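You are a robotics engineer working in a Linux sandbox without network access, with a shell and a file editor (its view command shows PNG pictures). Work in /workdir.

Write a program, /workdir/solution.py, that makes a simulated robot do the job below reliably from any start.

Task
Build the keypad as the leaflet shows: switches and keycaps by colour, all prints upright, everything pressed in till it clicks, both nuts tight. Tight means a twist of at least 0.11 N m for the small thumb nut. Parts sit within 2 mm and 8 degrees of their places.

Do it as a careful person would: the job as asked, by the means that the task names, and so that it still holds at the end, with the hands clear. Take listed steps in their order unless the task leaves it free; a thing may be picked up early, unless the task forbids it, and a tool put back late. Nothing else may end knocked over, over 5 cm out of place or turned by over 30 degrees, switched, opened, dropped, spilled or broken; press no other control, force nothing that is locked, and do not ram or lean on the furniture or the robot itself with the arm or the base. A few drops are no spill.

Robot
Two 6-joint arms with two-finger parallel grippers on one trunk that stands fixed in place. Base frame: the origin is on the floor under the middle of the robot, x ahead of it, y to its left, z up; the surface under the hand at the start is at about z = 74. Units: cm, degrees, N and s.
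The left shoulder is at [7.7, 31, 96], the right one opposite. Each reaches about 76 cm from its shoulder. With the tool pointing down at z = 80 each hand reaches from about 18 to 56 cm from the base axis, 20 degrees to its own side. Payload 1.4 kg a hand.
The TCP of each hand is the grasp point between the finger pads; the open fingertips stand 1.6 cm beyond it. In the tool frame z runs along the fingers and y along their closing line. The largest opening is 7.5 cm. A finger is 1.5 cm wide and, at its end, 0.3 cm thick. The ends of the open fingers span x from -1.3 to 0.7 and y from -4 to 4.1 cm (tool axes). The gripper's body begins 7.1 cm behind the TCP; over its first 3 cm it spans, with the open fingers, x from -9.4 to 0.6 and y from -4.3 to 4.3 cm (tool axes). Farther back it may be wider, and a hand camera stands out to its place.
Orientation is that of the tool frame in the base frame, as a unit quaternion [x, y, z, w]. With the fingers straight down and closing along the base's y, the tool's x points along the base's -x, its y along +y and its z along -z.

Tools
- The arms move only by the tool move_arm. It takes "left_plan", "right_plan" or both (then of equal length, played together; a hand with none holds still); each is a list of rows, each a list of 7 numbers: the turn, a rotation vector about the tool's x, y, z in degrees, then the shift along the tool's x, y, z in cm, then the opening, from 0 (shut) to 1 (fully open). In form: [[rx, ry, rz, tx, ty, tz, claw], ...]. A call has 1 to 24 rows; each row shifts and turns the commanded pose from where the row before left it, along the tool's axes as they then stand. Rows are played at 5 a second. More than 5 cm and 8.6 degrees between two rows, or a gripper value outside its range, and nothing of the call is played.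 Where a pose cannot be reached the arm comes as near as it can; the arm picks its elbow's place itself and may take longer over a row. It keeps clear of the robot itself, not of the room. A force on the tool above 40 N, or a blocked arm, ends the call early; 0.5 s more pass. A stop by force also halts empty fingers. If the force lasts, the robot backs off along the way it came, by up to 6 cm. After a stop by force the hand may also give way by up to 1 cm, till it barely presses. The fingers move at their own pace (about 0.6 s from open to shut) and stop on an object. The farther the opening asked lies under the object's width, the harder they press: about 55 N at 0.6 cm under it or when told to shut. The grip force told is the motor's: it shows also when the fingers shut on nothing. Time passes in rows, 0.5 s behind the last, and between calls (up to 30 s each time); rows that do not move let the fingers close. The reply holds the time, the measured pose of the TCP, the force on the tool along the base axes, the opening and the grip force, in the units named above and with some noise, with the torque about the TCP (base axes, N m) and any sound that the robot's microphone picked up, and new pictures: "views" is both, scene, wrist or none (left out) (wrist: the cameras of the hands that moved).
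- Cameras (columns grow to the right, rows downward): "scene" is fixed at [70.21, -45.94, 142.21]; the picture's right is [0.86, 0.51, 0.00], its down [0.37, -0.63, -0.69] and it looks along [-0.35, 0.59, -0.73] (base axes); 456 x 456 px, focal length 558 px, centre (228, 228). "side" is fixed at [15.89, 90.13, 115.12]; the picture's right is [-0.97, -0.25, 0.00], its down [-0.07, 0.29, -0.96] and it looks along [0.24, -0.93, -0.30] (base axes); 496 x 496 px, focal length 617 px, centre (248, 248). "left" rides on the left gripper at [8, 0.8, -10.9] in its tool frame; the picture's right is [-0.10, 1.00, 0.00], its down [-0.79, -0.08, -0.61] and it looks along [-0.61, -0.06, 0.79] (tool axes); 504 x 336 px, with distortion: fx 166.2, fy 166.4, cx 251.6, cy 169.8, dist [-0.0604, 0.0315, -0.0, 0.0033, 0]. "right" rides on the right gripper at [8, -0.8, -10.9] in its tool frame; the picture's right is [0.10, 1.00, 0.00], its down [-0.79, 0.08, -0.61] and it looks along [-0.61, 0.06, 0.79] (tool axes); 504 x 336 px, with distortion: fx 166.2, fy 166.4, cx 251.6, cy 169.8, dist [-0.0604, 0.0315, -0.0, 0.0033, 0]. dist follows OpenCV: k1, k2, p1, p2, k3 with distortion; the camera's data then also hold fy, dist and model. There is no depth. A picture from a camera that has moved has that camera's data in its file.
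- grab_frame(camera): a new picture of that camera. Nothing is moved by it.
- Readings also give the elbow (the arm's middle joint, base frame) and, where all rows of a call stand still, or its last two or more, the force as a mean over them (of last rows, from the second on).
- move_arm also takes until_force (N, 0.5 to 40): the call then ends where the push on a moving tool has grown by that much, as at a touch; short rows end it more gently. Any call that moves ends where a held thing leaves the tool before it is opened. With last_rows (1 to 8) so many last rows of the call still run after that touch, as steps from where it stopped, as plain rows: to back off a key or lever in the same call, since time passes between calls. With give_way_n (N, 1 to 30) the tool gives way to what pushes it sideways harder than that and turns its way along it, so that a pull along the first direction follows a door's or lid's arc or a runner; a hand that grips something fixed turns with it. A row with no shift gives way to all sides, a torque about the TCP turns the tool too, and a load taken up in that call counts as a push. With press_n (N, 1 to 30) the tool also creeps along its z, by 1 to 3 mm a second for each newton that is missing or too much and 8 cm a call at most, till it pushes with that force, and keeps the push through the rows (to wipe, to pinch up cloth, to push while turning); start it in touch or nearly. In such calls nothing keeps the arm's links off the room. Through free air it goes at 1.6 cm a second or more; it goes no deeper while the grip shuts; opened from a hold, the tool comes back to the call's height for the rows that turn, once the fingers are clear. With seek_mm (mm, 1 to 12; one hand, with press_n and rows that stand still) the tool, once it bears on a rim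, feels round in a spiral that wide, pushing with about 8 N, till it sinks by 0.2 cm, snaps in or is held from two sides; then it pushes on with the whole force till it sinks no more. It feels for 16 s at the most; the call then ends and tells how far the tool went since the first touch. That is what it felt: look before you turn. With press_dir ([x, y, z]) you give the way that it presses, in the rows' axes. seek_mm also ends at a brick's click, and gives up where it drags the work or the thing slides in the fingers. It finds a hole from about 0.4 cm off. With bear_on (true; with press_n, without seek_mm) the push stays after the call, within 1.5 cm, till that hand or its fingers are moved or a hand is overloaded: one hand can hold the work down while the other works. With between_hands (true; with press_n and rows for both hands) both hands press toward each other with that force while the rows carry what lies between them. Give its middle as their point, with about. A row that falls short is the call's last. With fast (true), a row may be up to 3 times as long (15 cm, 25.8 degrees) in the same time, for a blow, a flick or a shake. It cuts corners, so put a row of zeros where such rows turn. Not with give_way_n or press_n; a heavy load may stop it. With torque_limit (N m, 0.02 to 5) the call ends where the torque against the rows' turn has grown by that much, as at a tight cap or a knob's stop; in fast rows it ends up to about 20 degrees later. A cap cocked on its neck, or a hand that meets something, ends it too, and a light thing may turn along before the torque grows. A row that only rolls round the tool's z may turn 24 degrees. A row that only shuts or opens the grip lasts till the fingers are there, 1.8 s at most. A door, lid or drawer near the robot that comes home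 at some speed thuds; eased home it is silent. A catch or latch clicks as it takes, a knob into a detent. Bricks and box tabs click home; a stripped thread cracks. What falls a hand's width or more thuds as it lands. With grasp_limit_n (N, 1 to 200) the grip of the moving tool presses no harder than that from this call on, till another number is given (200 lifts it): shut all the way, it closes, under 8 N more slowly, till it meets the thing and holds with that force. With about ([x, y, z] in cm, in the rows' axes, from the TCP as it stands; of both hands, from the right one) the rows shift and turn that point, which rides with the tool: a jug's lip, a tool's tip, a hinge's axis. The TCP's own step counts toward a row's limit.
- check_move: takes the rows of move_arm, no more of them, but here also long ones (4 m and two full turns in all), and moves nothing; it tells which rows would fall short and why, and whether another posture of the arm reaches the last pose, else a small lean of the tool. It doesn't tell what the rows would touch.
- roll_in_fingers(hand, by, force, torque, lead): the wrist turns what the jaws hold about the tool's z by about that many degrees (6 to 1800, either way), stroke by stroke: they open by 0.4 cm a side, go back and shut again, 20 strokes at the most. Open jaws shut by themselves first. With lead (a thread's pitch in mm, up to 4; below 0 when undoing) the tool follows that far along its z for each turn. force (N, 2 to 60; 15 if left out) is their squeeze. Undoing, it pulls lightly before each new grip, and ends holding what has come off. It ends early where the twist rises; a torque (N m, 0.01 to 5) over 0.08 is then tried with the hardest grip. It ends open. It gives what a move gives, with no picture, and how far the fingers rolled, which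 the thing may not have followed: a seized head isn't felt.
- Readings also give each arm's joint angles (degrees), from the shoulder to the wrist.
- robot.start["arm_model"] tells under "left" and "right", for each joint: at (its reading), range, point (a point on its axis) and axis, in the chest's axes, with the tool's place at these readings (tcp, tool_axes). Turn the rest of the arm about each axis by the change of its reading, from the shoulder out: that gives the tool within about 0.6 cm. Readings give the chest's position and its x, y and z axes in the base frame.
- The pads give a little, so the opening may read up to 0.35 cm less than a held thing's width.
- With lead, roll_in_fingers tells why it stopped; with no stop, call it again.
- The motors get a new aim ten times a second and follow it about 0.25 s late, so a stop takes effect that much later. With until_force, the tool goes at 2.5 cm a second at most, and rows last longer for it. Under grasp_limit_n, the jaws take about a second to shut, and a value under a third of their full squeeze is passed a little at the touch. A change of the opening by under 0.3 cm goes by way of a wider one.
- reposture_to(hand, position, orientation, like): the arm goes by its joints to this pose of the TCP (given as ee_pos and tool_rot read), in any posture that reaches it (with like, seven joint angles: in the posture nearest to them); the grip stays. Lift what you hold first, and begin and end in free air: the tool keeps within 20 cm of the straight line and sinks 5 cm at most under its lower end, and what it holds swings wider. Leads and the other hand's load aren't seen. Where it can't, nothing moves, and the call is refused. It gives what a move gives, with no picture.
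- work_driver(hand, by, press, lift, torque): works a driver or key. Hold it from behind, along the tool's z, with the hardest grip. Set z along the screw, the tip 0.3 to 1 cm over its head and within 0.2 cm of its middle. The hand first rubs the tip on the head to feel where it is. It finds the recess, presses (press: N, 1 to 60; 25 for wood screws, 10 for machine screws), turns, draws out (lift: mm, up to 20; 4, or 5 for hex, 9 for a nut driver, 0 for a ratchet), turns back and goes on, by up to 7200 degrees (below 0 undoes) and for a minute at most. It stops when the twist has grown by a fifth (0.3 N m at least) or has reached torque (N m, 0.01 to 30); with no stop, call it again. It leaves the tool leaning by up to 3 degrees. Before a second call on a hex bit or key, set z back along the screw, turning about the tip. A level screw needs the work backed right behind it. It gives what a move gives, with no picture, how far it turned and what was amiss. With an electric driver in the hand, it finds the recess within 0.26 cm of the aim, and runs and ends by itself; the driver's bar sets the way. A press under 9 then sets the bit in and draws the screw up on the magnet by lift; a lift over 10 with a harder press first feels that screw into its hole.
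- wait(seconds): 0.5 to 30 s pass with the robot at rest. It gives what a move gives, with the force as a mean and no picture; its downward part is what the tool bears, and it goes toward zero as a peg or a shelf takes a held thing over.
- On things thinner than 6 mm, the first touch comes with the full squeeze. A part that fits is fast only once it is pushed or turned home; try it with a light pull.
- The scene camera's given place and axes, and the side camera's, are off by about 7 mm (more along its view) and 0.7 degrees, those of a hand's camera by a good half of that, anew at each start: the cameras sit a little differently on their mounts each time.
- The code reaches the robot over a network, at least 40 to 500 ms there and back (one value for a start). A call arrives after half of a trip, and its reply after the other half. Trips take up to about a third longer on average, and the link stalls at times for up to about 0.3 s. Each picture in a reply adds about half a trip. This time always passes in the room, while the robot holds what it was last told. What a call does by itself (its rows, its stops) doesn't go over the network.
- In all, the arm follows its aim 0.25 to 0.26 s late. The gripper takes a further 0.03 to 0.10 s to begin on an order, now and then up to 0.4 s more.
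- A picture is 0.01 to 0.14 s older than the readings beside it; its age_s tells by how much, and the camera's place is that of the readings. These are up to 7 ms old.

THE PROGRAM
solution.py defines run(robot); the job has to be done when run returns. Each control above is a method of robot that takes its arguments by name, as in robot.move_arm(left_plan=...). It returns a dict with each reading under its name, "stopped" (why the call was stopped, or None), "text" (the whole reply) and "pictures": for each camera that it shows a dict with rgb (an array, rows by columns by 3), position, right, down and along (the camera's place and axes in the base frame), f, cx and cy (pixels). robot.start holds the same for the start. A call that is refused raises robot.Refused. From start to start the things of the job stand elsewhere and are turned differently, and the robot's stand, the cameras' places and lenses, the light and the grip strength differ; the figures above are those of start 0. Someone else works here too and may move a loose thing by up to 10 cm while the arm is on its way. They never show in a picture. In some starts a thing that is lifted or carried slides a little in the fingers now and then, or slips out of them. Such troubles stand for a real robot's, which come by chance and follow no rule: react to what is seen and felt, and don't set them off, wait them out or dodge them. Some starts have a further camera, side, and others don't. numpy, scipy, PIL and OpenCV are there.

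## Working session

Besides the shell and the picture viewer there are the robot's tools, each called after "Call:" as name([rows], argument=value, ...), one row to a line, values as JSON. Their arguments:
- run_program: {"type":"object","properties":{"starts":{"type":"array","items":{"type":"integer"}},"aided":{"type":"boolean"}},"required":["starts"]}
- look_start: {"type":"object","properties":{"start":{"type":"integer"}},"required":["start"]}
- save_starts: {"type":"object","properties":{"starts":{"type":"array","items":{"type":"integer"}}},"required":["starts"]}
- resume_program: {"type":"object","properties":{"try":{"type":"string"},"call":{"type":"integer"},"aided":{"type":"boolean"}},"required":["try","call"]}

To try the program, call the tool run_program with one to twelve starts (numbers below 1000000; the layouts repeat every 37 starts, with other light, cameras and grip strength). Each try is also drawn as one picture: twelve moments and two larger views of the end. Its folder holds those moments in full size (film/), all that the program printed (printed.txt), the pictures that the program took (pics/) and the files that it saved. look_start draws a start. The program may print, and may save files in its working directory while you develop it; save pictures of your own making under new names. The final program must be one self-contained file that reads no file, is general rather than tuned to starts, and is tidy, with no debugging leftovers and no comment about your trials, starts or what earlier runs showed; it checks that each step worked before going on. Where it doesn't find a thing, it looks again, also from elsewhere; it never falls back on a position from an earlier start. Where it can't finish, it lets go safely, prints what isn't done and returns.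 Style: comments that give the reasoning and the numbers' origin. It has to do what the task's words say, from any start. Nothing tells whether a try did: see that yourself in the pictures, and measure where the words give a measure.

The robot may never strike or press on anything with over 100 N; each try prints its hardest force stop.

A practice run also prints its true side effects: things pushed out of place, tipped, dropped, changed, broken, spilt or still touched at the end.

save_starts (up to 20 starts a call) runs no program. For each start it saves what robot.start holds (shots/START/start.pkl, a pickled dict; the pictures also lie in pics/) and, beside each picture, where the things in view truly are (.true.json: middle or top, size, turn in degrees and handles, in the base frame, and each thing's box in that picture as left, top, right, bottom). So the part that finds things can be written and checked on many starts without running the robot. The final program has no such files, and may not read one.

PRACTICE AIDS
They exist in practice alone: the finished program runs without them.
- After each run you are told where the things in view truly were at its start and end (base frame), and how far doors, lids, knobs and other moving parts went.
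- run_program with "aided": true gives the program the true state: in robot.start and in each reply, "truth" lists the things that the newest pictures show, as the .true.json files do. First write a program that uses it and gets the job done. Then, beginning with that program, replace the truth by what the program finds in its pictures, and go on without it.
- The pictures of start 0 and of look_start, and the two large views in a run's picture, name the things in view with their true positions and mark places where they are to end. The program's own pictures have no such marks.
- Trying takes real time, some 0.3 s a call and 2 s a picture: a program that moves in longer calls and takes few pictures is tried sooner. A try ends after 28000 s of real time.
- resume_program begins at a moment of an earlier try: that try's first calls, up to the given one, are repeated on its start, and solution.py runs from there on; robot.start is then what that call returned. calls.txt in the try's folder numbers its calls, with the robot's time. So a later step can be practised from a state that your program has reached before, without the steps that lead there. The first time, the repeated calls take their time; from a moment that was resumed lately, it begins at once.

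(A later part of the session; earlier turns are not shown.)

```bash
cd /workdir; cat src/a_geom.py src/b_shapes.py src/c_parts.py
```

```text
import copy

import cv2
import numpy as np
from scipy import fft, ndimage
from scipy.linalg import block_diag
from scipy.spatial.transform import Rotation

TABLE = 74.0            # height of the table top, from the task
UP = np.array([0.0, 0.0, 1.0])


class Trouble(Exception):
    """A step did not work out."""


# ---------------------------------------------------------------- poses

def turn(vector):
    """Rotation matrix of a rotation vector (radians)."""
    return cv2.Rodrigues(np.asarray(vector, float))[0]


def turn_vector(R):
    return Rotation.from_matrix(R).as_rotvec()


def about_x(degrees):
    return turn([np.radians(degrees), 0, 0])


def about_y(degrees):
    return turn([0, np.radians(degrees), 0])


def about_z(degrees):
    return turn([0, 0, np.radians(degrees)])


def wrap(degrees, period=360.0):
    return (degrees + period / 2) % period - period / 2


def norm(v):
    return float(np.linalg.norm(v))


def unit(v):
    return v / np.linalg.norm(v, axis=-1, keepdims=True)


class Pose:
    """A rigid motion: `a * b` chains two, `a(points)` moves points."""

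    def __init__(self, p=(0, 0, 0), R=np.eye(3)):
        self.p, self.R = np.array(p, float), np.array(R, float)

    def __mul__(self, other):
        return Pose(self(other.p), self.R @ other.R)

    def __call__(self, points):
        return np.asarray(points, float) @ self.R.T + self.p

    def inv(self):
        return Pose(-self.p @ self.R, self.R.T)

    def moved(self, shift):
        return Pose(self.p + shift, self.R)

    def raised(self, height):
        return self.moved(height * UP)

    def nudged(self, step):
        """Turned about its own origin by step[:3], then shifted by step[3:] (outer axes)."""
        return Pose(self.p + step[3:], turn(step[:3]) @ self.R)

    def minus(self, other):
        """The step that nudges `other` to this pose."""
        return np.r_[turn_vector(self.R @ other.R.T), self.p - other.p]

    @property
    def yaw(self):
        return float(np.degrees(np.arctan2(self.R[1, 0], self.R[0, 0])))

    @property
    def tilt(self):
        return float(np.degrees(np.arccos(np.clip(self.R[2, 2], -1, 1))))


def standing(x, y, yaw=0.0, z=TABLE):
    return Pose([x, y, z], about_z(yaw))


# ---------------------------------------------------------------- shapes

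EDGE_STEP = 0.2         # cm between edge samples: two to three pixels in a near picture


def rectangle(x, y, z, w, h):
    return np.array([[x + i * w / 2, y + j * h / 2, z] for i, j in ((-1, -1), (1, -1), (1, 1), (-1, 1))])


def circle(x, y, z, r, n=20):
    a = np.arange(n) * 2 * np.pi / n
    return np.c_[x + r * np.cos(a), y + r * np.sin(a), np.full(n, z)]


def edge_samples(a, b, normal1, normal2, outline_only):
    """Rows of (point, direction, the two faces' normals, flag) along one edge.
    Long edges keep clear of their corners, which blur rounds off."""
    length = norm(b - a)
    n = max(1, int(length / (EDGE_STEP * (2 if length > 5 else 1))) - 1)
    places = np.linspace(EDGE_STEP, length - EDGE_STEP, n) / length if n > 1 else [0.5]
    return [np.r_[a + s * (b - a), (b - a) / length, normal1, normal2, outline_only] for s in places]


def solid(*rings, edges='outline'):
    """A convex body through level rings of corners, from the bottom up. edges: 'outline'
    (its silhouette shows), 'top' (the top's rim shows too) or 'none' (it only hides things)."""
    n = len(rings[0])
    sides = [unit(np.cross(np.roll(lo, -1, 0) - lo, hi - lo)) for lo, hi in zip(rings, rings[1:])]
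    faces = [np.tile(-UP, (n, 1)), *sides, np.tile(UP, (n, 1))]
    normals = np.vstack([-UP, UP, *sides])
    offsets = np.sum(normals * np.vstack([rings[0][0], rings[-1][0], *rings[:-1]]), 1)
    samples = []
    for k, ring in enumerate(rings if edges != 'none' else ()):
        last = k == len(rings) - 1
        for i in range(n):
            samples += edge_samples(ring[i], ring[(i + 1) % n], faces[k][i], faces[k + 1][i],
                                    not (last and edges == 'top'))
            if not last and norm(rings[k + 1][i] - ring[i]) > 2 * EDGE_STEP:
                samples += edge_samples(ring[i], rings[k + 1][i], sides[k][i - 1], sides[k][i], True)
    return Shape(samples, [(normals, offsets, np.vstack(rings))])


def mark(ring):
    """The border of a hole or a print on a level face."""
    return Shape([s for a, b in zip(ring, np.roll(ring, -1, 0)) for s in edge_samples(a, b, UP, UP, False)], [])


class Shape:
    """What a thing shows in a picture: samples along its edges, and convex bodies that hide them."""

    def __init__(self, samples, bodies):
        self.samples, self.bodies = np.array(samples, float).reshape(-1, 13), bodies

    def __add__(self, other):
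        return Shape(np.vstack([self.samples, other.samples]), self.bodies + other.bodies)

    def at(self, pose):
        s = self.samples
        moved = np.c_[pose(s[:, :3]), (s[:, 3:12].reshape(-1, 3) @ pose.R.T).reshape(-1, 9), s[:, 12]]
        return Shape(moved, [(n @ pose.R.T, d + n @ pose.R.T @ pose.p, pose(c)) for n, d, c in self.bodies])

    def hiding(self):
        return Shape([], self.bodies)

    def corners(self):
        return np.vstack([c for _, _, c in self.bodies])

    def hides(self, points, eye, skin=0.02):
        """Which lines from the points to the eye pass through a body (shrunk by skin)?"""
        hidden = np.zeros(len(points), bool)
        for normals, offsets, _ in self.bodies:
            room = offsets - skin - points @ normals.T
            pace = (eye - points) @ normals.T
            at = room / np.where(abs(pace) < 1e-9, 1e-9, pace)
            hidden |= np.where(pace < 0, at, 0).max(1, initial=0) < np.where(pace >= 0, at, 1).min(1, initial=1)
        return hidden

    def seen_from(self, eye):
        s = self.samples
        to_eye = eye - s[:, :3]
        front1, front2 = np.sum(to_eye * s[:, 6:9], 1) > 0, np.sum(to_eye * s[:, 9:12], 1) > 0
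        s = s[(front1 != front2) | (front1 & (s[:, 12] == 0))]
        return s[~self.hides(s[:, :3], eye)]


# ---------------------------------------------------------------- the keypad and its parts
# Sizes in cm, measured in close pictures. A part's frame is in the middle of its foot, with x along
# the row of keys (blue to white) and y toward the knobs, as it sits in the finished keypad.

LENGTH, WIDTH = 16.8, 5.6
KEY_COLOURS = ('blue', 'green', 'yellow', 'orange', 'red', 'white')     # left to right in the leaflet
KEYS = [(1.905 * (i - 2.5), -1.5) for i in range(6)]
STUDS = [(-7.4, -1.5), (7.4, -1.5)]
SHAFTS = [(-6.0, 1.5), (6.0, 1.5)]
WINDOWS = {'display': (-2.2, 1.5), 'controller': (2.3, 1.5)}


def joined(shapes):
    return sum(shapes, Shape([], []))


def box(x, y, low, high, w, h, edges='outline'):
    return solid(rectangle(x, y, low, w, h), rectangle(x, y, high, w, h), edges=edges)


def post(x, y, low, high, r, n=20, edges='outline'):
    return solid(circle(x, y, low, r, n), circle(x, y, high, r, n), edges=edges)


def square(z, side):
    return rectangle(0, 0, z, side, side)


SHAPES = {
    'base': joined([box(0, 0, 0.17, 1.65, 17.72, 5.57),
                    *[box(x, 0, 1.65, 2.2, 0.34, 5.57) for x in (-8.72, 8.72)],
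                    *[post(x, y, 1.85, 3.2, 0.18, 12) for x, y in STUDS]]),
    'board': joined([box(0, 0, 0, 0.14, LENGTH, WIDTH),
                     *[mark(circle(x, y, 0.14, 0.215, 8)) for x, y in STUDS + KEYS],
                     *[box(x, y, 0.14, 0.68, 1.2, 1.2, 'top') + post(x, y, 0.68, 2.1, 0.3, 8, 'none') for x, y in SHAFTS]]),
    'plate': joined([box(0, 0, 0, 0.4, LENGTH, WIDTH, 'none'), mark(rectangle(0, 0, 0.4, LENGTH, WIDTH)),
                     *[mark(rectangle(x, y, 0.4, 1.4, 1.4)) for x, y in KEYS],
                     *[mark(rectangle(x, y, 0.4, 1.28, 1.28)) for x, y in SHAFTS],
                     *[mark(circle(x, y, 0.4, 0.21, 8)) for x, y in STUDS],
                     mark(rectangle(*WINDOWS['display'], 0.4, 3.0, 1.0)),
                     mark(rectangle(*WINDOWS['controller'], 0.4, 3.06, 1.79))]),
    'nut': post(0, 0, 0.1, 1.02, 0.79) + mark(circle(0, 0, 1.08, 0.22, 8)),
    'display': box(0, 0, 0, 0.6, 2.91, 0.87) + box(0, 0, 0.6, 1.22, 3.92, 1.83),
    'controller': box(0, 0, 0, 1.13, 3.0, 1.7) + box(0, 0, 1.13, 1.23, 3.35, 1.72)
    + box(1.33, 0, 1.23, 1.47, 0.66, 0.83, 'top'),
    'switch': joined([solid(square(0, 1.25), square(0.45, 1.38)), solid(square(0.45, 1.54), square(1.12, 1.33), edges='top'),
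                      mark(square(1.12, 0.69)), box(0, 0, 1.12, 1.5, 0.4, 0.4, 'none')]),
    'cap': solid(square(0, 1.79), square(0.9, 1.55), square(1.07, 1.44)),
    'knob': post(0, 0, 0, 1.33, 0.965) + mark(circle(0, 0, 1.48, 0.79)),
}
LONG_PARTS = ('base', 'board', 'plate')

# Colours as multiples of the table's.
PAINT = {'blue': (0.45, 0.61, 0.95), 'green': (0.52, 0.84, 0.53), 'yellow': (1.36, 1.09, 0.42),
         'orange': (1.29, 0.73, 0.41), 'red': (1.12, 0.47, 0.44), 'white': (1.44, 1.33, 1.25),
         'brass': (1.07, 0.83, 0.42), 'black': (0.26, 0.24, 0.25), 'navy': (0.33, 0.33, 0.38),
         'purple': (0.61, 0.39, 0.66), 'steel': (1.05, 0.98, 0.95)}


def mirrored(*half):
    """An outline that is symmetric about the x axis, from its upper half."""
    return np.array([*half, *[(x, -y) for x, y in half[::-1]]])


FORWARD = mirrored((-0.42, 0.31), (0.0, 0.02), (0.0, 0.31), (0.46, 0.0))
PRINTS = {'blue': (-FORWARD, 'white'),
          'green': (mirrored((-0.28, 0.39), (0.38, 0.0)), 'white'),
          'yellow': (FORWARD, 'black'),
          'orange': (mirrored((-0.35, 0.27), (0.02, 0.27), (0.02, 0.4), (0.45, 0.0))[:, ::-1], 'black'),
          'red': (mirrored((-0.38, 0.17), (-0.05, 0.17), (0.36, 0.44)), 'white'),
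          'white': (mirrored((-0.42, 0.13), (0.0, 0.13), (0.0, 0.35), (0.42, 0.0))[:, ::-1], 'black')}


def face(kind, colour):
    """A small part's top: its height, the half sizes of its inner part, and the patches on it."""
    if kind == 'cap':
        return 1.06, (0.56, 0.56), [PRINTS[colour]]
    if kind == 'switch':
        return 1.12, (0.56, 0.56), [(square(0, 0.69), 'black'), (square(0, 0.36), colour)]
    if kind == 'nut':
        return 1.07, (0.48, 0.48), [(circle(0, 0, 0, 0.22), 'black')]
    if kind == 'knob':
        return 1.47, (0.72, 0.72), [(circle(0, 0, 0, 1.1), 'steel'), (circle(0, 0, 0, 0.79), 'black')]
    if kind == 'display':
        return 1.22, (1.6, 0.68), [(rectangle(0, -0.47, 0, 3.0, 0.2), 'steel')]
    return 1.3, (1.56, 0.6), [(rectangle(0.2, 0, 0, 0.7, 0.7), 'black'), (rectangle(1.33, 0, 0, 0.66, 0.83), 'white')]


SMALL_PARTS = [('nut', 'brass'), ('nut', 'brass'), ('display', 'navy'), ('controller', 'purple'),
               *[(kind, colour) for kind in ('switch', 'cap') for colour in KEY_COLOURS],
               ('knob', 'black'), ('knob', 'black')]
```

```bash
cd /workdir; cat src/d_shot.py src/e_arm.py
```

```text
# ---------------------------------------------------------------- pictures

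# Silhouette of a finger as its hand's camera sees it: (x, distance from the pad's face, z)
# in tool axes, down the front edge, round the tip and up the back edge. Measured in pictures.
FINGER = np.array([(0.70, 2.09, -4.30), (0.70, 1.13, -2.01), (0.68, 0.74, -1.03), (0.68, 0.49, 0.45),
                   (0.70, 0.26, 1.60), (0.70, 0.01, 1.60), (-0.41, 0.0, 1.60), (-1.88, 0.03, 0.04),
                   (-3.94, 0.18, -2.25)])
FINGER_ROOT = np.array([(-4.5, 0.0, -4.0), (0.7, 0.0, -6.5), (0.7, 2.6, -6.5), (0.7, 2.3, -4.6)])
PALM = np.array([(0.7, -4.6, -4.8), (0.7, 4.6, -4.8), (0.7, 4.9, -8.0), (0.0, 4.0, -13.5),
                 (0.0, -4.0, -13.5), (0.7, -4.9, -8.0)])
TIP = 1.6               # the fingertips stand so far beyond the TCP, from the task


def finger(outline, opening, side):
    return (outline + [0, opening / 2, 0]) * [1, side, 1]


def sample(image, pixels):
    """Interpolated image values at an array of pixel places with two axes before the last."""
    pixels = pixels.astype(np.float32)
    return cv2.remap(image, pixels[..., 0], pixels[..., 1], cv2.INTER_CUBIC, borderMode=cv2.BORDER_REPLICATE)


class Shot:
    """A picture of a hand's camera. `pose` is the best known place of the camera in the room."""

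    def __init__(self, picture, arm):
        self.rgb = picture['rgb'].astype(np.float32)
        self.focal = np.array([picture['f'], picture['fy']])
        self.centre = np.array([picture['cx'], picture['cy']])
        self.lens = np.array(picture['dist'], float)
        self.arm, self.read, self.joints, self.opening = arm, arm.read, arm.joints, arm.opening
        self.slip = np.zeros(6)
        self.locate()
        self.mask_gripper()

    def locate(self):
        """Work out the camera's pose anew. Tells how the arm's errors and the slip nudge it."""
        tool, J = self.arm.corrected(self.read, self.joints)
        self.pose = tool.nudged(self.slip) * self.arm.mount
        A = lever(self.pose.p - tool.p)
        return np.c_[A @ J, both(tool.R), A]

    def mask_gripper(self):
        clear = np.zeros(self.rgb.shape[:2], np.uint8)
        clear[2:-2, 2:-2] = 1
        outline = np.vstack([FINGER, FINGER_ROOT])
        for corners in (finger(outline, self.opening, -1), finger(outline, self.opening, 1), PALM):
            pixels = self.pixels(self.arm.mount.inv()(corners))
            cv2.fillPoly(clear, [np.round(pixels * 16).astype(np.int32)], 0, shift=4)
        self.clearance = cv2.distanceTransform(clear, cv2.DIST_L2, 3)

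    @property
    def colours(self):
        """The picture divided by the table's colour, which takes out the camera's cast and gain."""
        return self.rgb / self.arm.table_colour.astype(np.float32)

    def pixels(self, points):
        """Pixels of points given in camera axes (OpenCV's lens model)."""
        k1, k2, p1, p2, k3 = self.lens
        x, y = np.moveaxis(points[..., :2] / np.maximum(points[..., 2:], 0.5), -1, 0)
        r = x * x + y * y
        gain = 1 + r * (k1 + r * (k2 + r * k3))
        bent = np.stack([x * gain + 2 * p1 * x * y + p2 * (r + 2 * x * x),
                         y * gain + p1 * (r + 2 * y * y) + 2 * p2 * x * y], -1)
        return np.clip(bent * self.focal + self.centre, -2e3, 2e3)

    def project(self, points):
        return self.pixels(self.pose.inv()(points))

    def rays(self, pixels):
        camera = np.array([[self.focal[0], 0, self.centre[0]], [0, self.focal[1], self.centre[1]], [0, 0, 1]])
        flat = cv2.undistortPoints(np.array(pixels, float).reshape(-1, 1, 2), camera, self.lens)[:, 0]
        return unit(np.c_[flat, np.ones(len(flat))]) @ self.pose.R.T

    def on_level(self, pixels, z):
        rays = self.rays(pixels)
        return self.pose.p + rays * (z - self.pose.p[2]) / np.minimum(rays[:, 2:], -0.05)

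    def clear(self, pixels, margin=1.5):
        """Which pixels lie in the picture and off the gripper?"""
        rows, columns = self.clearance.shape
        u = np.clip(np.round(pixels[..., 0]), 0, columns - 1).astype(int)
        v = np.clip(np.round(pixels[..., 1]), 0, rows - 1).astype(int)
        return self.clearance[v, u] > margin

    def edges_near(self, pixels, normals, reach, rising=False):
        """How far along each normal the strongest near edge lies (pixels), and its step in colour.
        rising: only edges from dark to bright count."""
        along = np.arange(-reach - 1, reach + 1.01, 0.5)
        profile = sample(self.rgb, pixels[:, None] + along[:, None] * normals[:, None])
        change = profile[:, 2:] - profile[:, :-2]
        slope = np.maximum(change.sum(2), 0) / 3 ** 0.5 if rising else np.linalg.norm(change, axis=2)
        left, middle, right = slope[:, :-2], slope[:, 1:-1], slope[:, 2:]
        along = along[2:-2]
        peaks = np.where((middle >= left) & (middle > right), middle, 0)
        best = np.arange(len(pixels)), np.argmax(peaks * np.exp(-0.7 * (along / reach) ** 2), 1)
        bend = np.minimum(left[best] - 2 * middle[best] + right[best], -1e-6)
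        return along[best[1]] + 0.25 * np.clip((left[best] - right[best]) / bend, -1, 1), peaks[best]


class Fit:
    """A shape's pose, refined until its edges lie on the edges in some pictures.

    spread: the prior's standard deviations about the guess (three turns in radians, three shifts
    in cm, room axes). reach: how far off the guess may be (pixels). behind: what may hide the shape.
    info, pull: what the pictures alone tell of those six numbers. in_view: the part of the edges
    that is in clear view, share: the part of those that was found, count: how many that is."""

    MIN_STEP = 9.0      # grey levels per pixel; the grain stays below it
    EDGE_SD = 0.45      # pixels; more than one sample's scatter, as neighbours err alike

    def __init__(self, shots, shape, guess, spread, reach=3.0, behind=None):
        self.pose, self.info, self.share, self.count, self.in_view = guess, np.zeros((6, 6)), 0.0, 0, 0.0
        prior = np.diag(np.asarray(spread, float) ** -2)
        for k, r in enumerate(r for r in (12, 9, 9, 6, 6, 4.5, 3, 3, 2, 1.5, 1.5) if r <= reach):
            if k % 3 == 0:
                samples = [shape.seen_from(self.pose.inv()(shot.pose.p)) for shot in shots]
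                whole = sum(map(len, samples))
                if behind is not None:
                    samples = [s[~behind.hides(self.pose(s[:, :3]), shot.pose.p, -0.12)] for s, shot in zip(samples, shots)]
            rows = np.vstack([np.zeros((0, 8)), *[self.measure(shot, s, r) for s, shot in zip(samples, shots)]])
            if len(rows) < 5:
                return
            J, offset, strength = rows[:, :6], rows[:, 6], rows[:, 7]
            found = strength > self.MIN_STEP
            pull, step = prior @ guess.minus(self.pose), np.zeros(6)
            for width in (0.6, 0.3, 0.2, 0.2):
                weight = found * np.minimum(1, strength / 30) / (1 + ((offset - J @ step) / (width * r)) ** 2)
                self.info = (J.T * weight) @ J / self.EDGE_SD ** 2
                step = np.linalg.solve(self.info + prior, (J.T * weight) @ offset / self.EDGE_SD ** 2 + pull)
            self.pose = self.pose.nudged(step)
        self.pull = (J.T * weight) @ (offset - J @ step) / self.EDGE_SD ** 2
        self.count = int(np.sum(found & (abs(offset - J @ step) < 0.7)))
        self.share, self.in_view = self.count / len(found), len(found) / whole

    def measure(self, shot, samples, reach):
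        """Per edge sample in clear view: how the six numbers move it across its edge,
        how far off the picture's edge lies, and how strong that is."""
        points, along = self.pose(samples[:, :3]), samples[:, 3:6] @ self.pose.R.T
        pixels = shot.project(points + np.vstack([np.zeros(3), 0.01 * np.eye(3)])[:, None])
        clear = shot.clear(pixels[0], 1.0 + 0.5 * reach)
        if not clear.any():
            return np.zeros((0, 8))
        pixels, rates = pixels[0, clear], 100 * (pixels[1:, clear] - pixels[0, clear])
        normals = unit(np.einsum('an,anb->nb', along[clear].T, rates)[:, ::-1] * [1, -1] + 1e-12)
        rates = np.einsum('anb,nb->na', rates, normals)
        return np.column_stack([np.cross(points[clear] - self.pose.p, rates), rates,
                                *shot.edges_near(pixels, normals, reach)])


# ---------------------------------------------------------------- the arms

DOWN = np.diag([-1.0, 1.0, -1.0])       # fingers straight down, closing along y
FULL_OPENING = 7.5
# Where the hand cameras ride on the tool by design (place in cm, turn in degrees).
MOUNTS = {'left': ((8.01, 0.775, -10.835), (-28.47, -31.36, 91.76)),
          'right': ((8.01, -0.777, -10.84), (-30.59, -27.71, 81.10))}
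MOUNT_SPREAD = np.r_[np.full(3, 0.005), np.full(3, 0.3)]


class Chain:
    """The six joints of an arm, from the robot's own model."""

    JOINTS = [0, 1, 3, 4, 5, 6]         # the model's third joint is a dummy

    def __init__(self, model, chest):
        self.zero = np.array(model['at'])[self.JOINTS]
        self.low, self.high = np.array(model['range'])[self.JOINTS].T
        self.points = chest(np.array(model['point'])[self.JOINTS])
        self.axes = unit(np.array(model['axis'])[self.JOINTS]) @ chest.R.T
        self.tool = chest * Pose(model['tcp'], Rotation.from_matrix(np.array(model['tool_axes']).T).as_matrix())

    def forward(self, joints):
        """The tool's pose, and how it is nudged by one degree of each joint."""
        R, p, axes, points = np.eye(3), np.zeros(3), [], []
        for axis, point, angle in zip(self.axes, self.points, np.radians(joints - self.zero)):
            axes.append(R @ axis)
            points.append(R @ point + p)
            R = R @ turn(axis * angle)
            p = points[-1] - R @ point
        tool = Pose(p, R) * self.tool
        return tool, np.radians(np.c_[axes, np.cross(axes, tool.p - points)].T)

    def inverse(self, pose, joints):
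        """Joint angles for a pose, by damped least squares, and by how much they miss it (cm)."""
        weight = np.array([20, 20, 20, 1, 1, 1])
        for _ in range(30):
            tool, J = self.forward(joints)
            miss, J = pose.minus(tool) * weight, J * weight[:, None]
            if norm(miss) < 0.002:
                break
            step = np.linalg.solve(J.T @ J + 3e-4 * np.eye(6), J.T @ miss)
            joints = np.clip(joints + step * min(1, 25 / abs(step).max()), self.low, self.high)
        return joints, norm(miss)


class Arm:
    """One arm. Its methods speak of the tool's true pose; `errors` links that to the readings.

    errors: per joint an offset, a part that grows with the angle and a part that grows with
    the weight's lever (degrees); then a shift of the shoulder and a nudge of the camera."""

    SPREAD = np.r_[np.full(6, 3.0), np.full(12, 1.0), np.full(3, 0.3)]
    BAND = np.array([0.2, 0.7, 0.45, 0.25, 0.28, 0.35])     # degrees that friction leaves each joint behind
    STIFFNESS = np.array([80, 80, 80, 10, 10, 10.0])       # N m per radian, from the force readings
    MIDDLE = np.array([0, 35, 85, 55, 90, 0.0])      # a usual working posture

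    def __init__(self, robot, name):
        start = robot.start
        self.robot, self.name, self.side = robot, name, 1 if name == 'left' else -1
        self.chain = Chain(start['arm_model'][name], Pose(start['chest position'], np.array(start['chest axes']).T))
        self.shoulder = self.chain.points[0]
        self.design = Pose(MOUNTS[name][0], turn(np.radians(MOUNTS[name][1])))
        self.errors = np.zeros(27)
        self.note(start)
        self.aim, self.claw = self.read, min(1.0, self.opening / FULL_OPENING)
        self.heard = ''

    def note(self, reply):
        self.reply = reply
        self.read = Pose(reply[self.name + '_ee_pos'], Rotation.from_quat(reply[self.name + '_tool_rot']).as_matrix())
        self.joints = np.array(reply[self.name + '_joint angles'])[Chain.JOINTS]
        self.joints = self.chain.inverse(self.read, self.joints)[0]     # the pose is read more finely
        self.opening = reply[self.name + '_grip_width']
        self.force = np.array(reply[self.name + '_wrist_force'])

    @property
    def mount(self):
        return self.design.nudged(self.errors[21:])

    @property
    def tool(self):
        return self.corrected(self.read, self.joints)[0]

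    def corrected(self, read, joints):
        """The true pose for a reading, and how it is nudged by each of the errors but the camera's."""
        told, J = self.chain.forward(joints)
        parts = np.c_[np.eye(6), np.diag((joints - self.MIDDLE) / 60), np.diag(np.degrees(J[5]) / 30)]
        true, J = self.chain.forward(joints + parts @ self.errors[:18])
        return (true * told.inv() * read).moved(self.errors[18:21]), np.c_[J @ parts, np.eye(6)[:, 3:]]

    def bearing(self, point):
        return float(np.degrees(np.arctan2(*(point - self.shoulder)[1::-1])))

    def solve(self, pose):
        """The reading and the joint angles at which the tool truly has this pose (None: out of reach)."""
        bearing = self.bearing(pose.p)
        roll = wrap(np.degrees(np.arctan2(-pose.R[0, 1], pose.R[1, 1])) - bearing)
        joints = self.MIDDLE + self.side * np.array([-bearing, 0, 0, 0, 0, np.clip(roll, -110, 110)])
        read = pose
        for _ in range(3):
            joints, miss = self.chain.inverse(read, joints)
            if miss > 3:
                break
            read = read * self.corrected(read, joints)[0].inv() * pose
        return (read, joints) if miss < 0.02 else (None, None)

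    def leant(self, pose):
        """The pose with the fingers leaning away from the shoulder as far as it takes to reach it."""
        outward = about_z(self.bearing(pose.p))
        for lean in range(0, 65, 8):
            leaning = Pose(pose.p, outward @ about_y(-lean) @ outward.T @ pose.R)
            if self.solve(leaning)[0]:
                return leaning
        return pose

    def call(self, rows, **options):
        """Play rows, in as many calls as that takes, and keep track of the commanded pose."""
        rows = [[float(x) for x in row] for row in rows]
        self.heard = ''
        for k in range(0, len(rows), 24):
            self.note(self.robot.move_arm(**{self.name + '_plan': rows[k:k + 24]}, views='none', **options))
            self.heard += self.reply['text']
            for row in rows[k:k + 24]:
                self.aim = self.aim * Pose(row[3:6], turn(np.radians(row[:3])))
            if self.reply['stopped']:
                break
        if self.reply['stopped']:
            self.aim = self.read
        return not self.reply['stopped']

    @property
    def lag(self):
        """How far each joint stands behind its command."""
        return self.chain.inverse(self.aim, self.joints)[0] - self.joints

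    def follow(self, poses, rest=0, **options):
        """Command a row of near poses (as they are to be read), then stand still for some rows."""
        steps = [a.inv() * b for a, b in zip([self.aim, *poses], poses)] + [Pose()] * rest
        return self.call([[*np.degrees(turn_vector(d.R)), *d.p, self.claw] for d in steps], **options)

    def play(self, path, rest=0, **options):
        """Command a row of joint angles."""
        return self.follow([self.chain.forward(joints)[0] for joints in path], rest, **options)

    @property
    def command(self):
        return self.chain.inverse(self.aim, self.joints)[0]

    def glide(self, joints, rows, rest=0, **options):
        return self.play(np.linspace(self.command, joints, rows + 1)[1:], rest, **options)

    def lead(self, joints, force):
        """How far the command has to lead each joint for the tool to push straight down with a force."""
        return np.degrees(-force * np.degrees(self.chain.forward(joints)[1][5]) / 100 / self.STIFFNESS)

    def rows_to(self, read, joints, pace):
        """Rows along a straight line. The turn follows the joints, so the wrist never rolls past its end."""
        first = self.chain.inverse(self.aim, self.joints)[0]
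        n = int(max(1, np.ceil(norm(read.p - self.aim.p) / pace)))
        while True:
            ways = [self.aim.R, *[self.chain.forward(first + (joints - first) * k / n)[0].R for k in range(1, n)], read.R]
            turns = [np.degrees(turn_vector(a.T @ b)) for a, b in zip(ways, ways[1:])]
            if max(map(norm, turns)) < 8.3 * max(1, pace / 5):
                return [[*t, *((read.p - self.aim.p) @ R / n), self.claw] for t, R in zip(turns, ways)]
            n += 1

    def move(self, pose, opening=None, pace=4.5, rest=0, **options):
        """Go straight to a pose, `pace` cm a row at most. Tells whether nothing stopped the arm."""
        read, joints = self.solve(pose)
        if read is None:
            raise Trouble(f'the {self.name} hand cannot reach {pose.p.round(1)}')
        if opening is not None:
            self.claw = min(1.0, opening / FULL_OPENING)
        rows = self.rows_to(read, joints, pace) + [[0] * 6 + [self.claw]] * rest
        return self.call(rows, **options, **({'fast': True} if pace > 5 else {}))

    def shift(self, step, pace=4.5, rest=0, **options):
        """Nudge the commanded pose by a shift, or by a turn and a shift (room axes)."""
        step = np.r_[np.zeros(6 - len(step)), step]
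        n = int(max(1, np.ceil(norm(step[3:]) / pace), np.ceil(norm(step[:3]) / 0.14)))
        return self.follow([self.aim.nudged(step * (k + 1) / n) for k in range(n)], rest, **options)

    def grip(self, opening, **options):
        self.claw = min(1.0, opening / FULL_OPENING)
        self.call([[0] * 6 + [self.claw]] * 2, **options)

    def shoot(self):
        return Shot(self.robot.grab_frame(camera=self.name)['pictures'][self.name], self)

    def find_mount(self, shots):
        """Fit the open fingers' outline: that tells how the camera truly sits on the tool.
        In the mean of several pictures the fingers stay sharp and the background evens out."""
        shot = copy.copy(shots[0])
        shot.rgb = np.mean([s.rgb for s in shots], 0)
        ends = np.array([(a, b) for side in (-1, 1) for outline in [finger(FINGER, shot.opening, side)[::-side]]
                         for a, b in zip(outline, outline[1:])])
        edges = np.array([s[:6] for a, b in ends for s in edge_samples(a, b, UP, UP, False)])[::2]
        nudge, prior = np.zeros(6), np.diag(MOUNT_SPREAD ** -2)
        for reach in (10, 7, 5, 4, 3, 2, 2, 1.5, 1.5):
            def seen(step, points=edges[:, :3]):
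                return shot.pixels(self.design.nudged(nudge + step).inv()(points))
            pixels = seen(0)
            normals = unit((seen(0, edges[:, :3] + 0.01 * edges[:, 3:]) - pixels)[:, ::-1] * [1, -1])
            offset, strength = shot.edges_near(pixels, normals, reach, rising=True)
            J = np.stack([np.sum((seen(1e-4 * e) - pixels) * normals, 1) * 1e4 for e in np.eye(6)], 1)
            weight = (strength > 20) / (1 + (offset / (0.3 * reach)) ** 2) / Fit.EDGE_SD ** 2
            info = (J.T * weight) @ J + prior
            nudge = nudge + np.linalg.solve(info, (J.T * weight) @ offset - prior @ nudge)
        self.errors[21:], self.mount_covariance = nudge, np.linalg.inv(info)
        return float(np.mean((strength > 20) & (abs(offset) < 0.6)))
```

```bash
cd /workdir; cat src/f_world.py src/fa_find.py src/g_plan.py
```

```text
# ---------------------------------------------------------------- what is where

UPRIGHT = np.array([0.002, 0.002, 1.0, 3.0, 3.0, 0.01])     # spread of a thing that stands on the table
ANYHOW = np.array([0.3, 0.3, 1.0, 3.0, 3.0, 1.5])           # and of one that may lie on something
SLIP = np.r_[np.full(3, 0.003), np.full(3, 0.07)]           # what the arm's model leaves unexplained


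class Thing:
    """A part, the keypad, or a mere spot of colour. `first` is its pose before the newest sightings."""

    def __init__(self, kind, pose, colour=None, spread=None):
        self.kind, self.colour, self.shape = kind, colour, SHAPES.get(kind)
        self.name = f'{colour} {kind}' if kind in ('switch', 'cap') else kind
        self.spread = np.array(spread) if spread else ANYHOW if kind in ('board', 'plate') else UPRIGHT
        self.pose = self.first = pose
        self.votes = np.zeros(len(self.turns()))

    def turns(self):
        """The poses that differ from its own by the print alone."""
        step = {'cap': 90, 'display': 180, 'controller': 180}.get(self.kind, 360)
        return [self.pose * Pose(R=about_z(yaw)) for yaw in range(0, 360, step)]


def lever(offset):
    """Carries a nudge about one point over to a point that far from it."""
    x, y, z = offset
    A = np.eye(6)
    A[3:, :3] = [[0, z, -y], [-z, 0, x], [y, -x, 0]]
    return A


def both(R):
    return np.kron(np.eye(2), R)


class Sighting:
    """A thing's pose as one picture tells it, kept in the camera's axes. info and pull are the
    curvature and the slope of the picture's evidence at that pose."""

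    def __init__(self, shot, thing, pose, info, pull=np.zeros(6)):
        self.shot, self.thing, self.pose = shot, thing, shot.pose.inv() * pose
        B = both(shot.pose.R)
        self.info, self.pull, self.misfit = B.T @ info @ B, B.T @ pull, 0.0


class Map:
    """The arms' errors and the things' poses, estimated together (an iterated Kalman filter).
    The things are the marks by which the arms are calibrated, better with every picture."""

    def __init__(self, arms):
        self.arms, self.things = arms, []
        self.covariance = block_diag(*[block for arm in arms
                                       for block in (np.diag(Arm.SPREAD ** 2), arm.mount_covariance)])
        self.first = {arm: arm.errors.copy() for arm in arms}

    def places(self, shots=()):
        ends = np.cumsum([27] * len(self.arms) + [6] * (len(self.things) + len(shots)))
        return {key: np.arange(a, b) for key, a, b in zip([*self.arms, *self.things, *shots], [0, *ends], ends)}

    def add(self, thing):
        thing.first = thing.pose
        self.things.append(thing)
        self.covariance = block_diag(self.covariance, np.diag(thing.spread ** 2))

    def drop(self, thing):
        if thing in self.things:
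            index = self.places()[thing]
            self.covariance = np.delete(np.delete(self.covariance, index, 0), index, 1)
            self.things.remove(thing)

    def loosen(self, key, spread):
        """Allow that a thing has moved by about so much since it was last seen."""
        index = self.places()[key]
        self.covariance[index, index] += np.square(spread)

    def adjust(self, sightings, rounds=3, keep=False):
        """Move all estimates to agree with the sightings. keep: count these as known from now on."""
        shots = list(dict.fromkeys(s.shot for s in sightings))
        at, known = self.places(shots), len(self.covariance)
        prior = block_diag(np.linalg.inv(self.covariance), *[np.diag(SLIP ** -2)] * len(shots))
        for k in range(rounds):
            H, rates = prior.copy(), {shot: shot.locate() for shot in shots}
            g = prior @ np.concatenate([self.first[arm] - arm.errors for arm in self.arms]
                                       + [t.first.minus(t.pose) for t in self.things] + [-s.slip for s in shots])
            for s in sightings:
                J = both(s.shot.pose.R.T) @ np.c_[np.eye(6), -lever(s.thing.pose.p - s.shot.pose.p) @ rates[s.shot]]
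                miss = s.pose.minus(s.shot.pose.inv() * s.thing.pose)
                s.misfit = max(0.0, miss @ s.info @ miss + 2 * miss @ s.pull)
                weight = 1 / (1 + s.misfit / (20 * 4 ** (rounds - 1 - k)))      # false sightings fade out
                index = np.r_[at[s.thing], at[s.shot.arm], at[s.shot]]
                H[np.ix_(index, index)] += weight * J.T @ s.info @ J
                g[index] += weight * J.T @ (s.info @ miss + s.pull)
            step = np.linalg.solve(H, g)
            for arm in self.arms:
                arm.errors += step[at[arm]]
            for thing in self.things:
                thing.pose = thing.pose.nudged(step[at[thing]])
            for shot in shots:
                shot.slip = shot.slip + step[at[shot]]
        for shot in shots:
            shot.locate()
        if keep:
            self.covariance = np.linalg.inv(H)[:known, :known]
            self.first = {arm: arm.errors.copy() for arm in self.arms}
            for thing in self.things:
                thing.first = thing.pose


# ---------------------------------------------------------------- a first calibration, by spots of colour

def table_colour(shots):
    """The table's colour to one camera: the commonest colour in the middle of the work space."""
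    grid = np.array([(x, y, TABLE) for x in np.arange(30, 56, 0.7) for y in np.arange(-18, 22, 0.7)])
    colours = np.log(5 + np.vstack([sample(cv2.blur(shot.rgb, (3, 3)), pixels[None])[0][shot.clear(pixels, 3)]
                                    for shot in shots for pixels in [shot.project(grid)]]).clip(0))
    centre = np.median(colours, 0)
    for radius in (0.15, 0.1, 0.07):
        off = colours - centre
        centre = np.median(colours[np.linalg.norm(off - 0.7 * off.mean(1, keepdims=True), axis=1) < radius], 0)
    return np.exp(centre) - 5


def tints(colours):
    """Two numbers for hue and saturation and one for brightness, of colours that were divided
    by the table's. The 0.15 keeps the grain of dark things from counting as colour."""
    r, g, b = np.moveaxis(colours, -1, 0)
    level = (r + g + b) / 3 + 0.15
    return np.stack([(r - g) / 2 ** 0.5 / level, (r + g - 2 * b) / 6 ** 0.5 / level, np.log(level / 1.15)], -1)


def spots(shot):
    """(pixel, hue) of the small coloured patches that stand alone on the table."""
    tint = tints(cv2.GaussianBlur(shot.colours, (0, 0), 0.8))
    strength = np.hypot(tint[..., 0], tint[..., 1])
    found = []
    for outline in cv2.findContours((strength > 0.2).astype(np.uint8), cv2.RETR_EXTERNAL, cv2.CHAIN_APPROX_NONE)[0]:
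        outline = outline[:, 0].astype(float)
        if not 12 < len(outline) < 150 or not shot.clear(outline, 2.5).all():
            continue
        middle = cv2.convexHull(outline.astype(np.float32))
        moments = cv2.moments(middle)
        middle = np.array([moments['m10'], moments['m01']]) / max(moments['m00'], 1e-6)
        sides = cv2.minAreaRect(shot.on_level(outline, SPOT_HEIGHT)[:, :2].astype(np.float32))[1]
        around = sample(tint, (middle + 1.9 * (outline - middle))[None])[0]
        on_table = (np.hypot(around[:, 0], around[:, 1]) < 0.08) & (abs(around[:, 2] + 0.1) < 0.35)
        if 1.2 < min(sides) and max(sides) < 3.6 and on_table.mean() > 0.6 and shot.rays(middle)[0, 2] < -0.55:
            hue = sample(tint, (middle + 0.6 * (outline - middle))[None])[0, :, :2].mean(0)
            found.append((middle, unit(hue)))
    return found


SPOT_HEIGHT = TABLE + 0.55


def calibrate(arms, shots):
    """Bring the arms' errors down to a few millimetres, by matching spots from picture to picture."""
    world, sightings = Map(arms), []
    seen = {shot: spots(shot) for shot in shots}

    def match(shot, slack):
        shot.locate()
        if not seen[shot]:
            return []
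        pixels, hues = map(np.array, zip(*seen[shot]))
        places, marks = shot.on_level(pixels, SPOT_HEIGHT), list(world.things)
        offsets = np.array([m.pose.p for m in marks]).reshape(1, -1, 3) - places[:, None]
        offsets[hues @ np.array([m.colour for m in marks]).reshape(-1, 2).T < 0.95] = 99
        # An arm that is 6 degrees off shifts all spots alike, by up to 3 cm: the pairs vote on that shift.
        shifts = np.vstack([np.zeros(3), offsets[np.linalg.norm(offsets, axis=2) < slack]])
        apart = np.linalg.norm(offsets - shifts[:, None, None], axis=3)
        votes = np.exp(-apart.min(2, initial=9) ** 2).sum(1) - 0.15 * np.linalg.norm(shifts, axis=1)
        found = []
        for place, hue, distances in zip(places, hues, apart[np.argmax(votes)]):
            if distances.min(initial=9) < 0.6 + 0.2 * slack:
                mark = marks[np.argmin(distances)]
            else:
                mark = Thing('spot', Pose(place + shifts[np.argmax(votes)]), hue, [1, 1, 1, 5, 5, 0.15])
                world.add(mark)
            ray = place - shot.pose.p
            across = (np.eye(3) - np.outer(unit(ray), unit(ray))) / (0.004 * norm(ray)) ** 2
            found.append(Sighting(shot, mark, Pose(place), block_diag(np.zeros((3, 3)), across)))
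        return found

    for shot in shots:
        sightings += match(shot, 6.0)
        world.adjust(sightings)
    for mark in list(world.things):
        world.drop(mark)
    sightings = [s for shot in shots for s in match(shot, 1.0)]
    world.adjust(sightings)
    return world, sightings


# ---------------------------------------------------------------- finding the parts

CELL = 0.15                                     # cm per pixel of a top view
CORNER, CELLS = np.array([12.0, -45.0]), (440, 600)     # it covers all that either hand can reach


def fuse(shots, points, sharpness=6):
    """The colours at an array of points, as a mean that favours near and steep views, and its weight."""
    total, weights = np.zeros(points.shape, np.float32), np.full(points.shape[:2], 1e-12, np.float32)
    for shot in shots:
        seen = shot.pose.inv()(points).astype(np.float32)
        pixels = shot.pixels(seen)
        height = shot.pose.p[2] - points[..., 2]
        nearness = np.sum(seen * seen, -1) ** -0.5
        weight = shot.clear(pixels, 2.5) * (seen[..., 2] > 3) * (height * nearness) ** sharpness * (20 * nearness) ** 2
        total += sample(shot.colours, pixels) * weight[..., None]
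        weights += weight
    return total / weights[..., None], weights


def top_view(shots, z):
    cells = np.moveaxis(np.indices(CELLS), 0, -1)
    colours, weights = fuse(shots, np.dstack([CORNER + CELL * cells, np.full(CELLS, z)]))
    colours[weights < 0.003] = 1
    return colours


def best_views(shots, pose, shape, n):
    """The n pictures that show most of a thing, most finely."""
    corners = pose(shape.corners())

    def worth(shot):
        seen = shot.pose.inv()(corners)
        clear = shot.clear(shot.pixels(seen), 2) & (seen[:, 2] > 3)
        return clear.mean() ** 3 * (shot.pose.p[2] - pose.p[2]) / norm(shot.pose.p - pose.p) ** 2.5
    worths = [worth(shot) for shot in shots]
    return [shots[k] for k in np.argsort(worths)[::-1][:n] if worths[k] > 0.15 * max(worths)]


def peaks(scores, least, apart, n):
    """(score, cell) of the n highest local maxima."""
    top = (scores > least) & (scores == ndimage.maximum_filter(scores, int(apart / CELL)))
    return sorted(zip(scores[top], map(tuple, np.argwhere(top))), reverse=True)[:n]


def oblongs(view):
    """Poses of the clearest outlines of the keypad's size in a top view, each either way round.
    Edges count by the square of their complex direction, so clutter sums to nothing."""
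    smooth = cv2.GaussianBlur(np.log(view.clip(0.02) + 0.15), (0, 0), 1.0)
    slopes = np.gradient(smooth, axis=0) + 1j * np.gradient(smooth, axis=1)
    edges = np.sum(slopes ** 2, 2) / (np.sum(abs(slopes) ** 2, 2) + 0.03 ** 2)
    edges = fft.fft2(ndimage.gaussian_filter(edges, 1.3).astype(np.complex64))
    outline = mark(rectangle(0, 0, 0, LENGTH + 0.4, WIDTH)).samples
    yaws, scores = np.arange(0, 180, 3), []
    for yaw in yaws:
        template = np.zeros(CELLS, np.complex64)
        cells = np.round(outline[:, :3] @ about_z(yaw).T / CELL).astype(int)
        template[cells[:, 0], cells[:, 1]] = -(outline[:, 3:6] @ about_z(yaw).T @ [1, 1j, 0]) ** 2 / len(cells)
        scores.append(fft.ifft2(edges * np.conj(fft.fft2(template))).real)
    best = np.argmax(scores, 0)
    return [standing(*CORNER + CELL * np.array(cell), yaws[best[cell]] + flip)
            for _, cell in peaks(np.max(scores, 0), 0.15, 3.0, 10) for flip in (0, 180)]


def greenness(view, pose):
    """The part of a long part's face that is green in a top view."""
    points = pose([(x, y, 0) for x in np.arange(-7, 7.1, 0.5) for y in (-2, -1, 0, 1, 2)])
    tint = tints(sample(view, ((points[None, :, :2] - CORNER) / CELL)[..., ::-1]))[0]
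    return np.mean(tint[:, 0] < -0.08)


def stud_glint(shots, pose):
    """How much brighter than the dark floor the base's two studs are in the pictures."""
    points = pose([[(x + dx, y, z) for z in (2.0, 2.4, 2.8, 3.1)] for x, y in STUDS for dx in (-0.1, 0.1, -0.8 * np.sign(x))])
    level = np.log(fuse(shots, points, 2)[0].sum(2) + 0.1).mean(1).reshape(2, 3)
    return float(np.mean(level[:, :2].max(1) - level[:, 2]))


def find_long(shots, thing, taken):
    """The pose of the base, the board or the plate (None if it does not show).
    The top view is sharp at one height only, so the heights of a rest and of the table are tried."""
    loose = thing.spread is ANYHOW
    best = (0.5, None)
    for z in (TABLE + 1.5, TABLE + 0.5):
        view = top_view(shots, z)
        for guess in oblongs(view):
            if any(norm((guess.p - other.p)[:2]) < 3 for other in taken) \
                    or (greenness(view, guess) > 0.7) != (thing.kind == 'board'):
                continue
            guess = guess.raised((z - TABLE - 0.4) * loose)
            views = best_views(shots, guess, thing.shape, 4)
            fit = Fit(views, thing.shape, guess, [0.15, 0.15, 0.1, 1, 1, 0.7] if loose else [0.004, 0.004, 0.1, 1, 1, 0.05], 9)
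            fit = Fit(views, thing.shape, fit.pose, [0.1, 0.1, 0.1, 1, 1, 0.5] if loose else [0.004, 0.004, 0.1, 1, 1, 0.05], 4.5)
            if fit.pose.tilt < 30 and -0.5 < fit.pose.p[2] - TABLE < (2.5 if loose else 0.5) and fit.count > 40:
                score = fit.share + (0.5 * np.clip(stud_glint(views, fit.pose), -0.3, 0.3) if thing.kind == 'base' else 0)
                DBG.append((thing.kind, z, round(score, 2), round(fit.share, 2), fit.pose))
                best = max(best, (score, fit.pose), key=lambda found: found[0])
        if best[0] > 0.65:
            break
    return best[1]


def likeness(tint, colour):
    """1 where a tint is that of a paint; toward 0 elsewhere. Gloss and shade change the
    saturation and the brightness much, the hue little."""
    wanted = tints(np.array(PAINT[colour]))
    strength, off = norm(wanted[:2]), tint - wanted
    along, across = (off[..., :2] @ about_z(np.degrees(np.arctan2(*wanted[1::-1])))[:2, :2]).T
    dark = wanted[2] < -0.7
    return np.exp(-(along.T / (0.04 + 0.06 * dark + 0.35 * strength)) ** 2 - (across.T / (0.035 + 0.06 * dark + 0.08 * strength)) ** 2
                  - (off[..., 2] / (0.22 if colour == 'white' else 0.4)) ** 2)


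def ring_mean(image, inner, outer):
    reach = int(outer / CELL)
    distance = CELL * np.hypot(*np.mgrid[-reach:reach + 1, -reach:reach + 1])
    ring = ((distance >= inner) & (distance <= outer)).astype(np.float32)
    return cv2.filter2D(image.astype(np.float32), -1, ring / ring.sum())


def patches(tint, kind, colour):
    """Places in a top view with a patch of a part's colour and size, and mostly table round it."""
    table = np.exp(-(np.hypot(tint[..., 0], tint[..., 1]) / 0.06) ** 2 - ((tint[..., 2] + 0.1) / 0.45) ** 4)
    own = likeness(tint, colour)
    size, inner, outer = (1.1, 2.2, 2.8) if kind in WINDOWS else (0.8, 1.3, 1.9)
    scores = (ring_mean(own, 0, size) - ring_mean(own, inner, outer)).clip(0) * ring_mean(table, inner, outer)
    return [(score, CORNER + CELL * np.array(cell)) for score, cell in peaks(scores, 0.06, 2.0, 6)]


FACE_STEP = 0.04        # cm per pixel of a straightened face


def face_match(shot, thing, pose):
    """How well a part's top in one picture correlates with its drawing, allowing a shift of 0.16 cm."""
    height, half, drawing = face(thing.kind, thing.colour)
    nx, ny = (np.array(half) / FACE_STEP).astype(int) + 4
    x, y = np.meshgrid(FACE_STEP * np.arange(-nx, nx + 1), FACE_STEP * np.arange(-ny, ny + 1))
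    pixels = shot.project(pose(np.dstack([x, y, np.full(x.shape, height)])))
    if not shot.clear(pixels[4:-4, 4:-4], 0.5).all():
        return None
    canvas = np.full(x.shape, np.mean(PAINT[thing.colour]), np.float32)
    for outline, paint in drawing:
        corners = np.round((outline[:, :2] / FACE_STEP + [nx, ny]) * 16).astype(np.int32)
        cv2.fillPoly(canvas, [corners], float(np.mean(PAINT[paint])), shift=4)
    # The lens blurs by about a pixel: stretch that as the view is stretched.
    spread = np.linalg.inv(np.stack([pixels[ny, nx + 1] - pixels[ny, nx], pixels[ny + 1, nx] - pixels[ny, nx]], 1))
    offsets = np.moveaxis(np.mgrid[-10:11, -10:11][::-1], 0, -1) @ np.linalg.inv(spread).T
    blur = np.exp(-0.5 * np.sum(offsets ** 2, -1) / 0.85 ** 2).astype(np.float32)
    canvas = cv2.filter2D(canvas, -1, blur / blur.sum(), borderType=cv2.BORDER_REPLICATE)
    seen = sample(shot.rgb, pixels).mean(2)
    return float(cv2.matchTemplate(seen, canvas[4:-4, 4:-4], cv2.TM_CCOEFF_NORMED).max())


# Edge share times face match that a part of each kind reaches as a rule.
USUAL = {'nut': 0.85, 'display': 0.72, 'controller': 0.57, 'switch': 0.65, 'cap': 0.88, 'knob': 0.7}
SYMMETRY = {'cap': 90, 'switch': 90, 'display': 180, 'controller': 180, 'nut': 0, 'knob': 0}     # of the outline


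def identify(shots, place):
    """(score, thing): the small part that best explains the pictures at a place. 1 is a usual score."""
    views = best_views(shots, standing(*place), SHAPES['cap'], 3)
    ring = np.array([circle(*place, TABLE + 1.1, r) for r in (0.45, 0.6)])
    tint = tints(np.median(fuse(views, ring)[0].reshape(-1, 3), 0))
    fitting = {colour: likeness(tint, colour) for _, colour in SMALL_PARTS}
    best = (0.0, None)
    for kind, colour in dict.fromkeys(SMALL_PARTS):
        if fitting[colour] < 0.15 * max(fitting.values()):
            continue
        thing, period = Thing(kind, Pose(), colour), SYMMETRY[kind]
        fit = max((Fit(views, thing.shape, standing(*place, yaw), [1e-3, 1e-3, 0.3 if period else 1e-3, 0.4, 0.4, 0.03], 4.5)
                   for yaw in range(0, period or 1, 30)), key=lambda fit: fit.count)
        thing.pose = standing(*fit.pose.p[:2], fit.pose.yaw)
        match = max(np.mean([m for shot in views for m in [face_match(shot, thing, pose)] if m is not None] or [0])
                    for pose in thing.turns())
        score = fit.share * match / USUAL[kind] / (0.8 if colour == 'white' else 1) \
            * (fitting[colour] / max(fitting.values())) ** 0.2
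        best = max(best, (score, thing), key=lambda found: found[0])
    return best


def find_small(shots, wanted, known):
    """(score, thing) for all that looks like one of the wanted (kind, colour), best first."""
    tint = tints(top_view(shots, TABLE + 1.1))
    candidates = sorted((patch for kind, colour in dict.fromkeys(wanted) for patch in patches(tint, kind, colour)),
                        key=lambda patch: -patch[0])
    taken, found = [thing.pose.p[:2] for thing in known if thing.kind in SYMMETRY], []
    covered = joined(thing.shape.at(thing.pose) for thing in known if thing.kind not in SYMMETRY)
    for _, place in candidates:
        if all(norm(place - other) > 1.2 for other in taken) \
                and not covered.hides(np.array([[*place, TABLE]]), np.array([*place, TABLE + 20]))[0]:
            taken.append(place)
            found.append(identify(shots, place))
    return sorted((f for f in found if f[1] and (f[1].kind, f[1].colour) in wanted), key=lambda f: -f[0])
DBG = []


# ---------------------------------------------------------------- choosing a grasp

# Per kind: the fingertips' height above the part's foot, its width along its x and y,
# the step (degrees) between the ways the jaws may close on it, and the step of its symmetry.
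HOLDS = {'board': (-0.2, 16.8, 5.6, 180, 360), 'plate': (0.0, 16.8, 5.6, 180, 360),
         'nut': (0.25, 1.6, 1.6, 30, 30), 'knob': (0.4, 1.95, 1.95, 30, 30),
         'display': (0.7, 3.9, 1.85, 90, 360), 'controller': (0.7, 3.4, 1.75, 90, 360),
         'switch': (0.55, 1.55, 1.55, 90, 90), 'cap': (0.2, 1.8, 1.8, 90, 360)}
LEANS = (0, 8, -8, 16, -16, 24, 32, 39)


def hand_points(opening):
    """Points on the fingers, the gripper's body (from the task) and the camera, in tool axes."""
    outline = np.vstack([np.linspace(a, b, 5) for a, b in zip(FINGER, FINGER[1:])])
    outline = np.vstack([outline, outline[outline[:, 0] < 0] + [0, 0.25, 0], outline * [1, 0, 1]])
    body = [(x, y, -7.1) for x in np.linspace(-9.4, 0.6, 6) for y in (-4.3, 0, 4.3)]
    camera = [(x, y, -9.0) for x in (6, 10) for y in (-2.5, 2.5)]
    return np.vstack([finger(outline, opening, -1), finger(outline, opening, 1), body, camera])


def gap(points, shape):
    """The least distance from the points to a shape's bodies (a lower bound; below 0 inside)."""
    return min(((points @ normals.T - offsets).max(1).min() for normals, offsets, _ in shape.bodies), default=9.0)


class Grasp:
    """A way to hold a part: the jaws are turned by `heading` about the part's upright and
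    lean by `lean` about their closing line. `tool` is the tool's pose in the part's frame."""

    def __init__(self, arm, kind, heading, lean):
        height, length, width, _, _ = HOLDS[kind]
        self.arm, self.kind, self.heading, self.lean = arm, kind, heading, lean
        self.width = width if heading % 180 == 0 else length
        R = about_z(heading) @ about_y(-lean) @ DOWN
        # The tip's middle is at tool x = 0.15; a lean brings one of its corners, 0.55 off, down.
        self.tool = Pose((height + 0.55 * abs(np.sin(np.radians(lean)))) * UP - R @ [0.15, 0, TIP], R)

    def strain(self, pose, others, spare):
        """How awkward this grasp is with the part at `pose` and the jaws `spare` cm wider than it."""
        tool = pose * self.tool
        joints = self.arm.solve(tool.raised(2.5))[1]
        if joints is None or abs(joints[5]) > 112 or joints[2] < 20:
            return np.inf
        room = gap(tool(hand_points(self.width + spare)), others)
        return (max(0, 60 - joints[2]) / 20) ** 2 + (max(0, abs(joints[5]) - 85) / 25) ** 2 \
            + (max(0, 0.15 - room) / 0.1) ** 2


def best_grasps(arms, kind, source, target, at_source, at_target):
    """(cost, the grasp at the source, the same hold at the target) with the least strain.
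    The two differ by a turn that the part's symmetry allows."""
    step, symmetry = HOLDS[kind][3:]
    best = (np.inf, None, None)
    for lean in LEANS:
        cost = (lean / 20) ** 2 + abs(lean) / 40
        for arm in arms if cost < best[0] else ():
            grasps = [Grasp(arm, kind, heading, lean) for heading in range(0, 360, step)]
            picks = [(g.strain(source, at_source, 1.4), g) for g in grasps]
            if min(s for s, _ in picks) + cost < best[0]:
                places = [(g.strain(target, at_target, 0.5) + 0.5 * (g.heading % 180 > 0), g) for g in grasps]
                best = min([best] + [(cost + s + t, a, b) for s, a in picks for t, b in places
                                     if (a.heading - b.heading) % symmetry == 0], key=lambda plan: plan[0])
    return best
```

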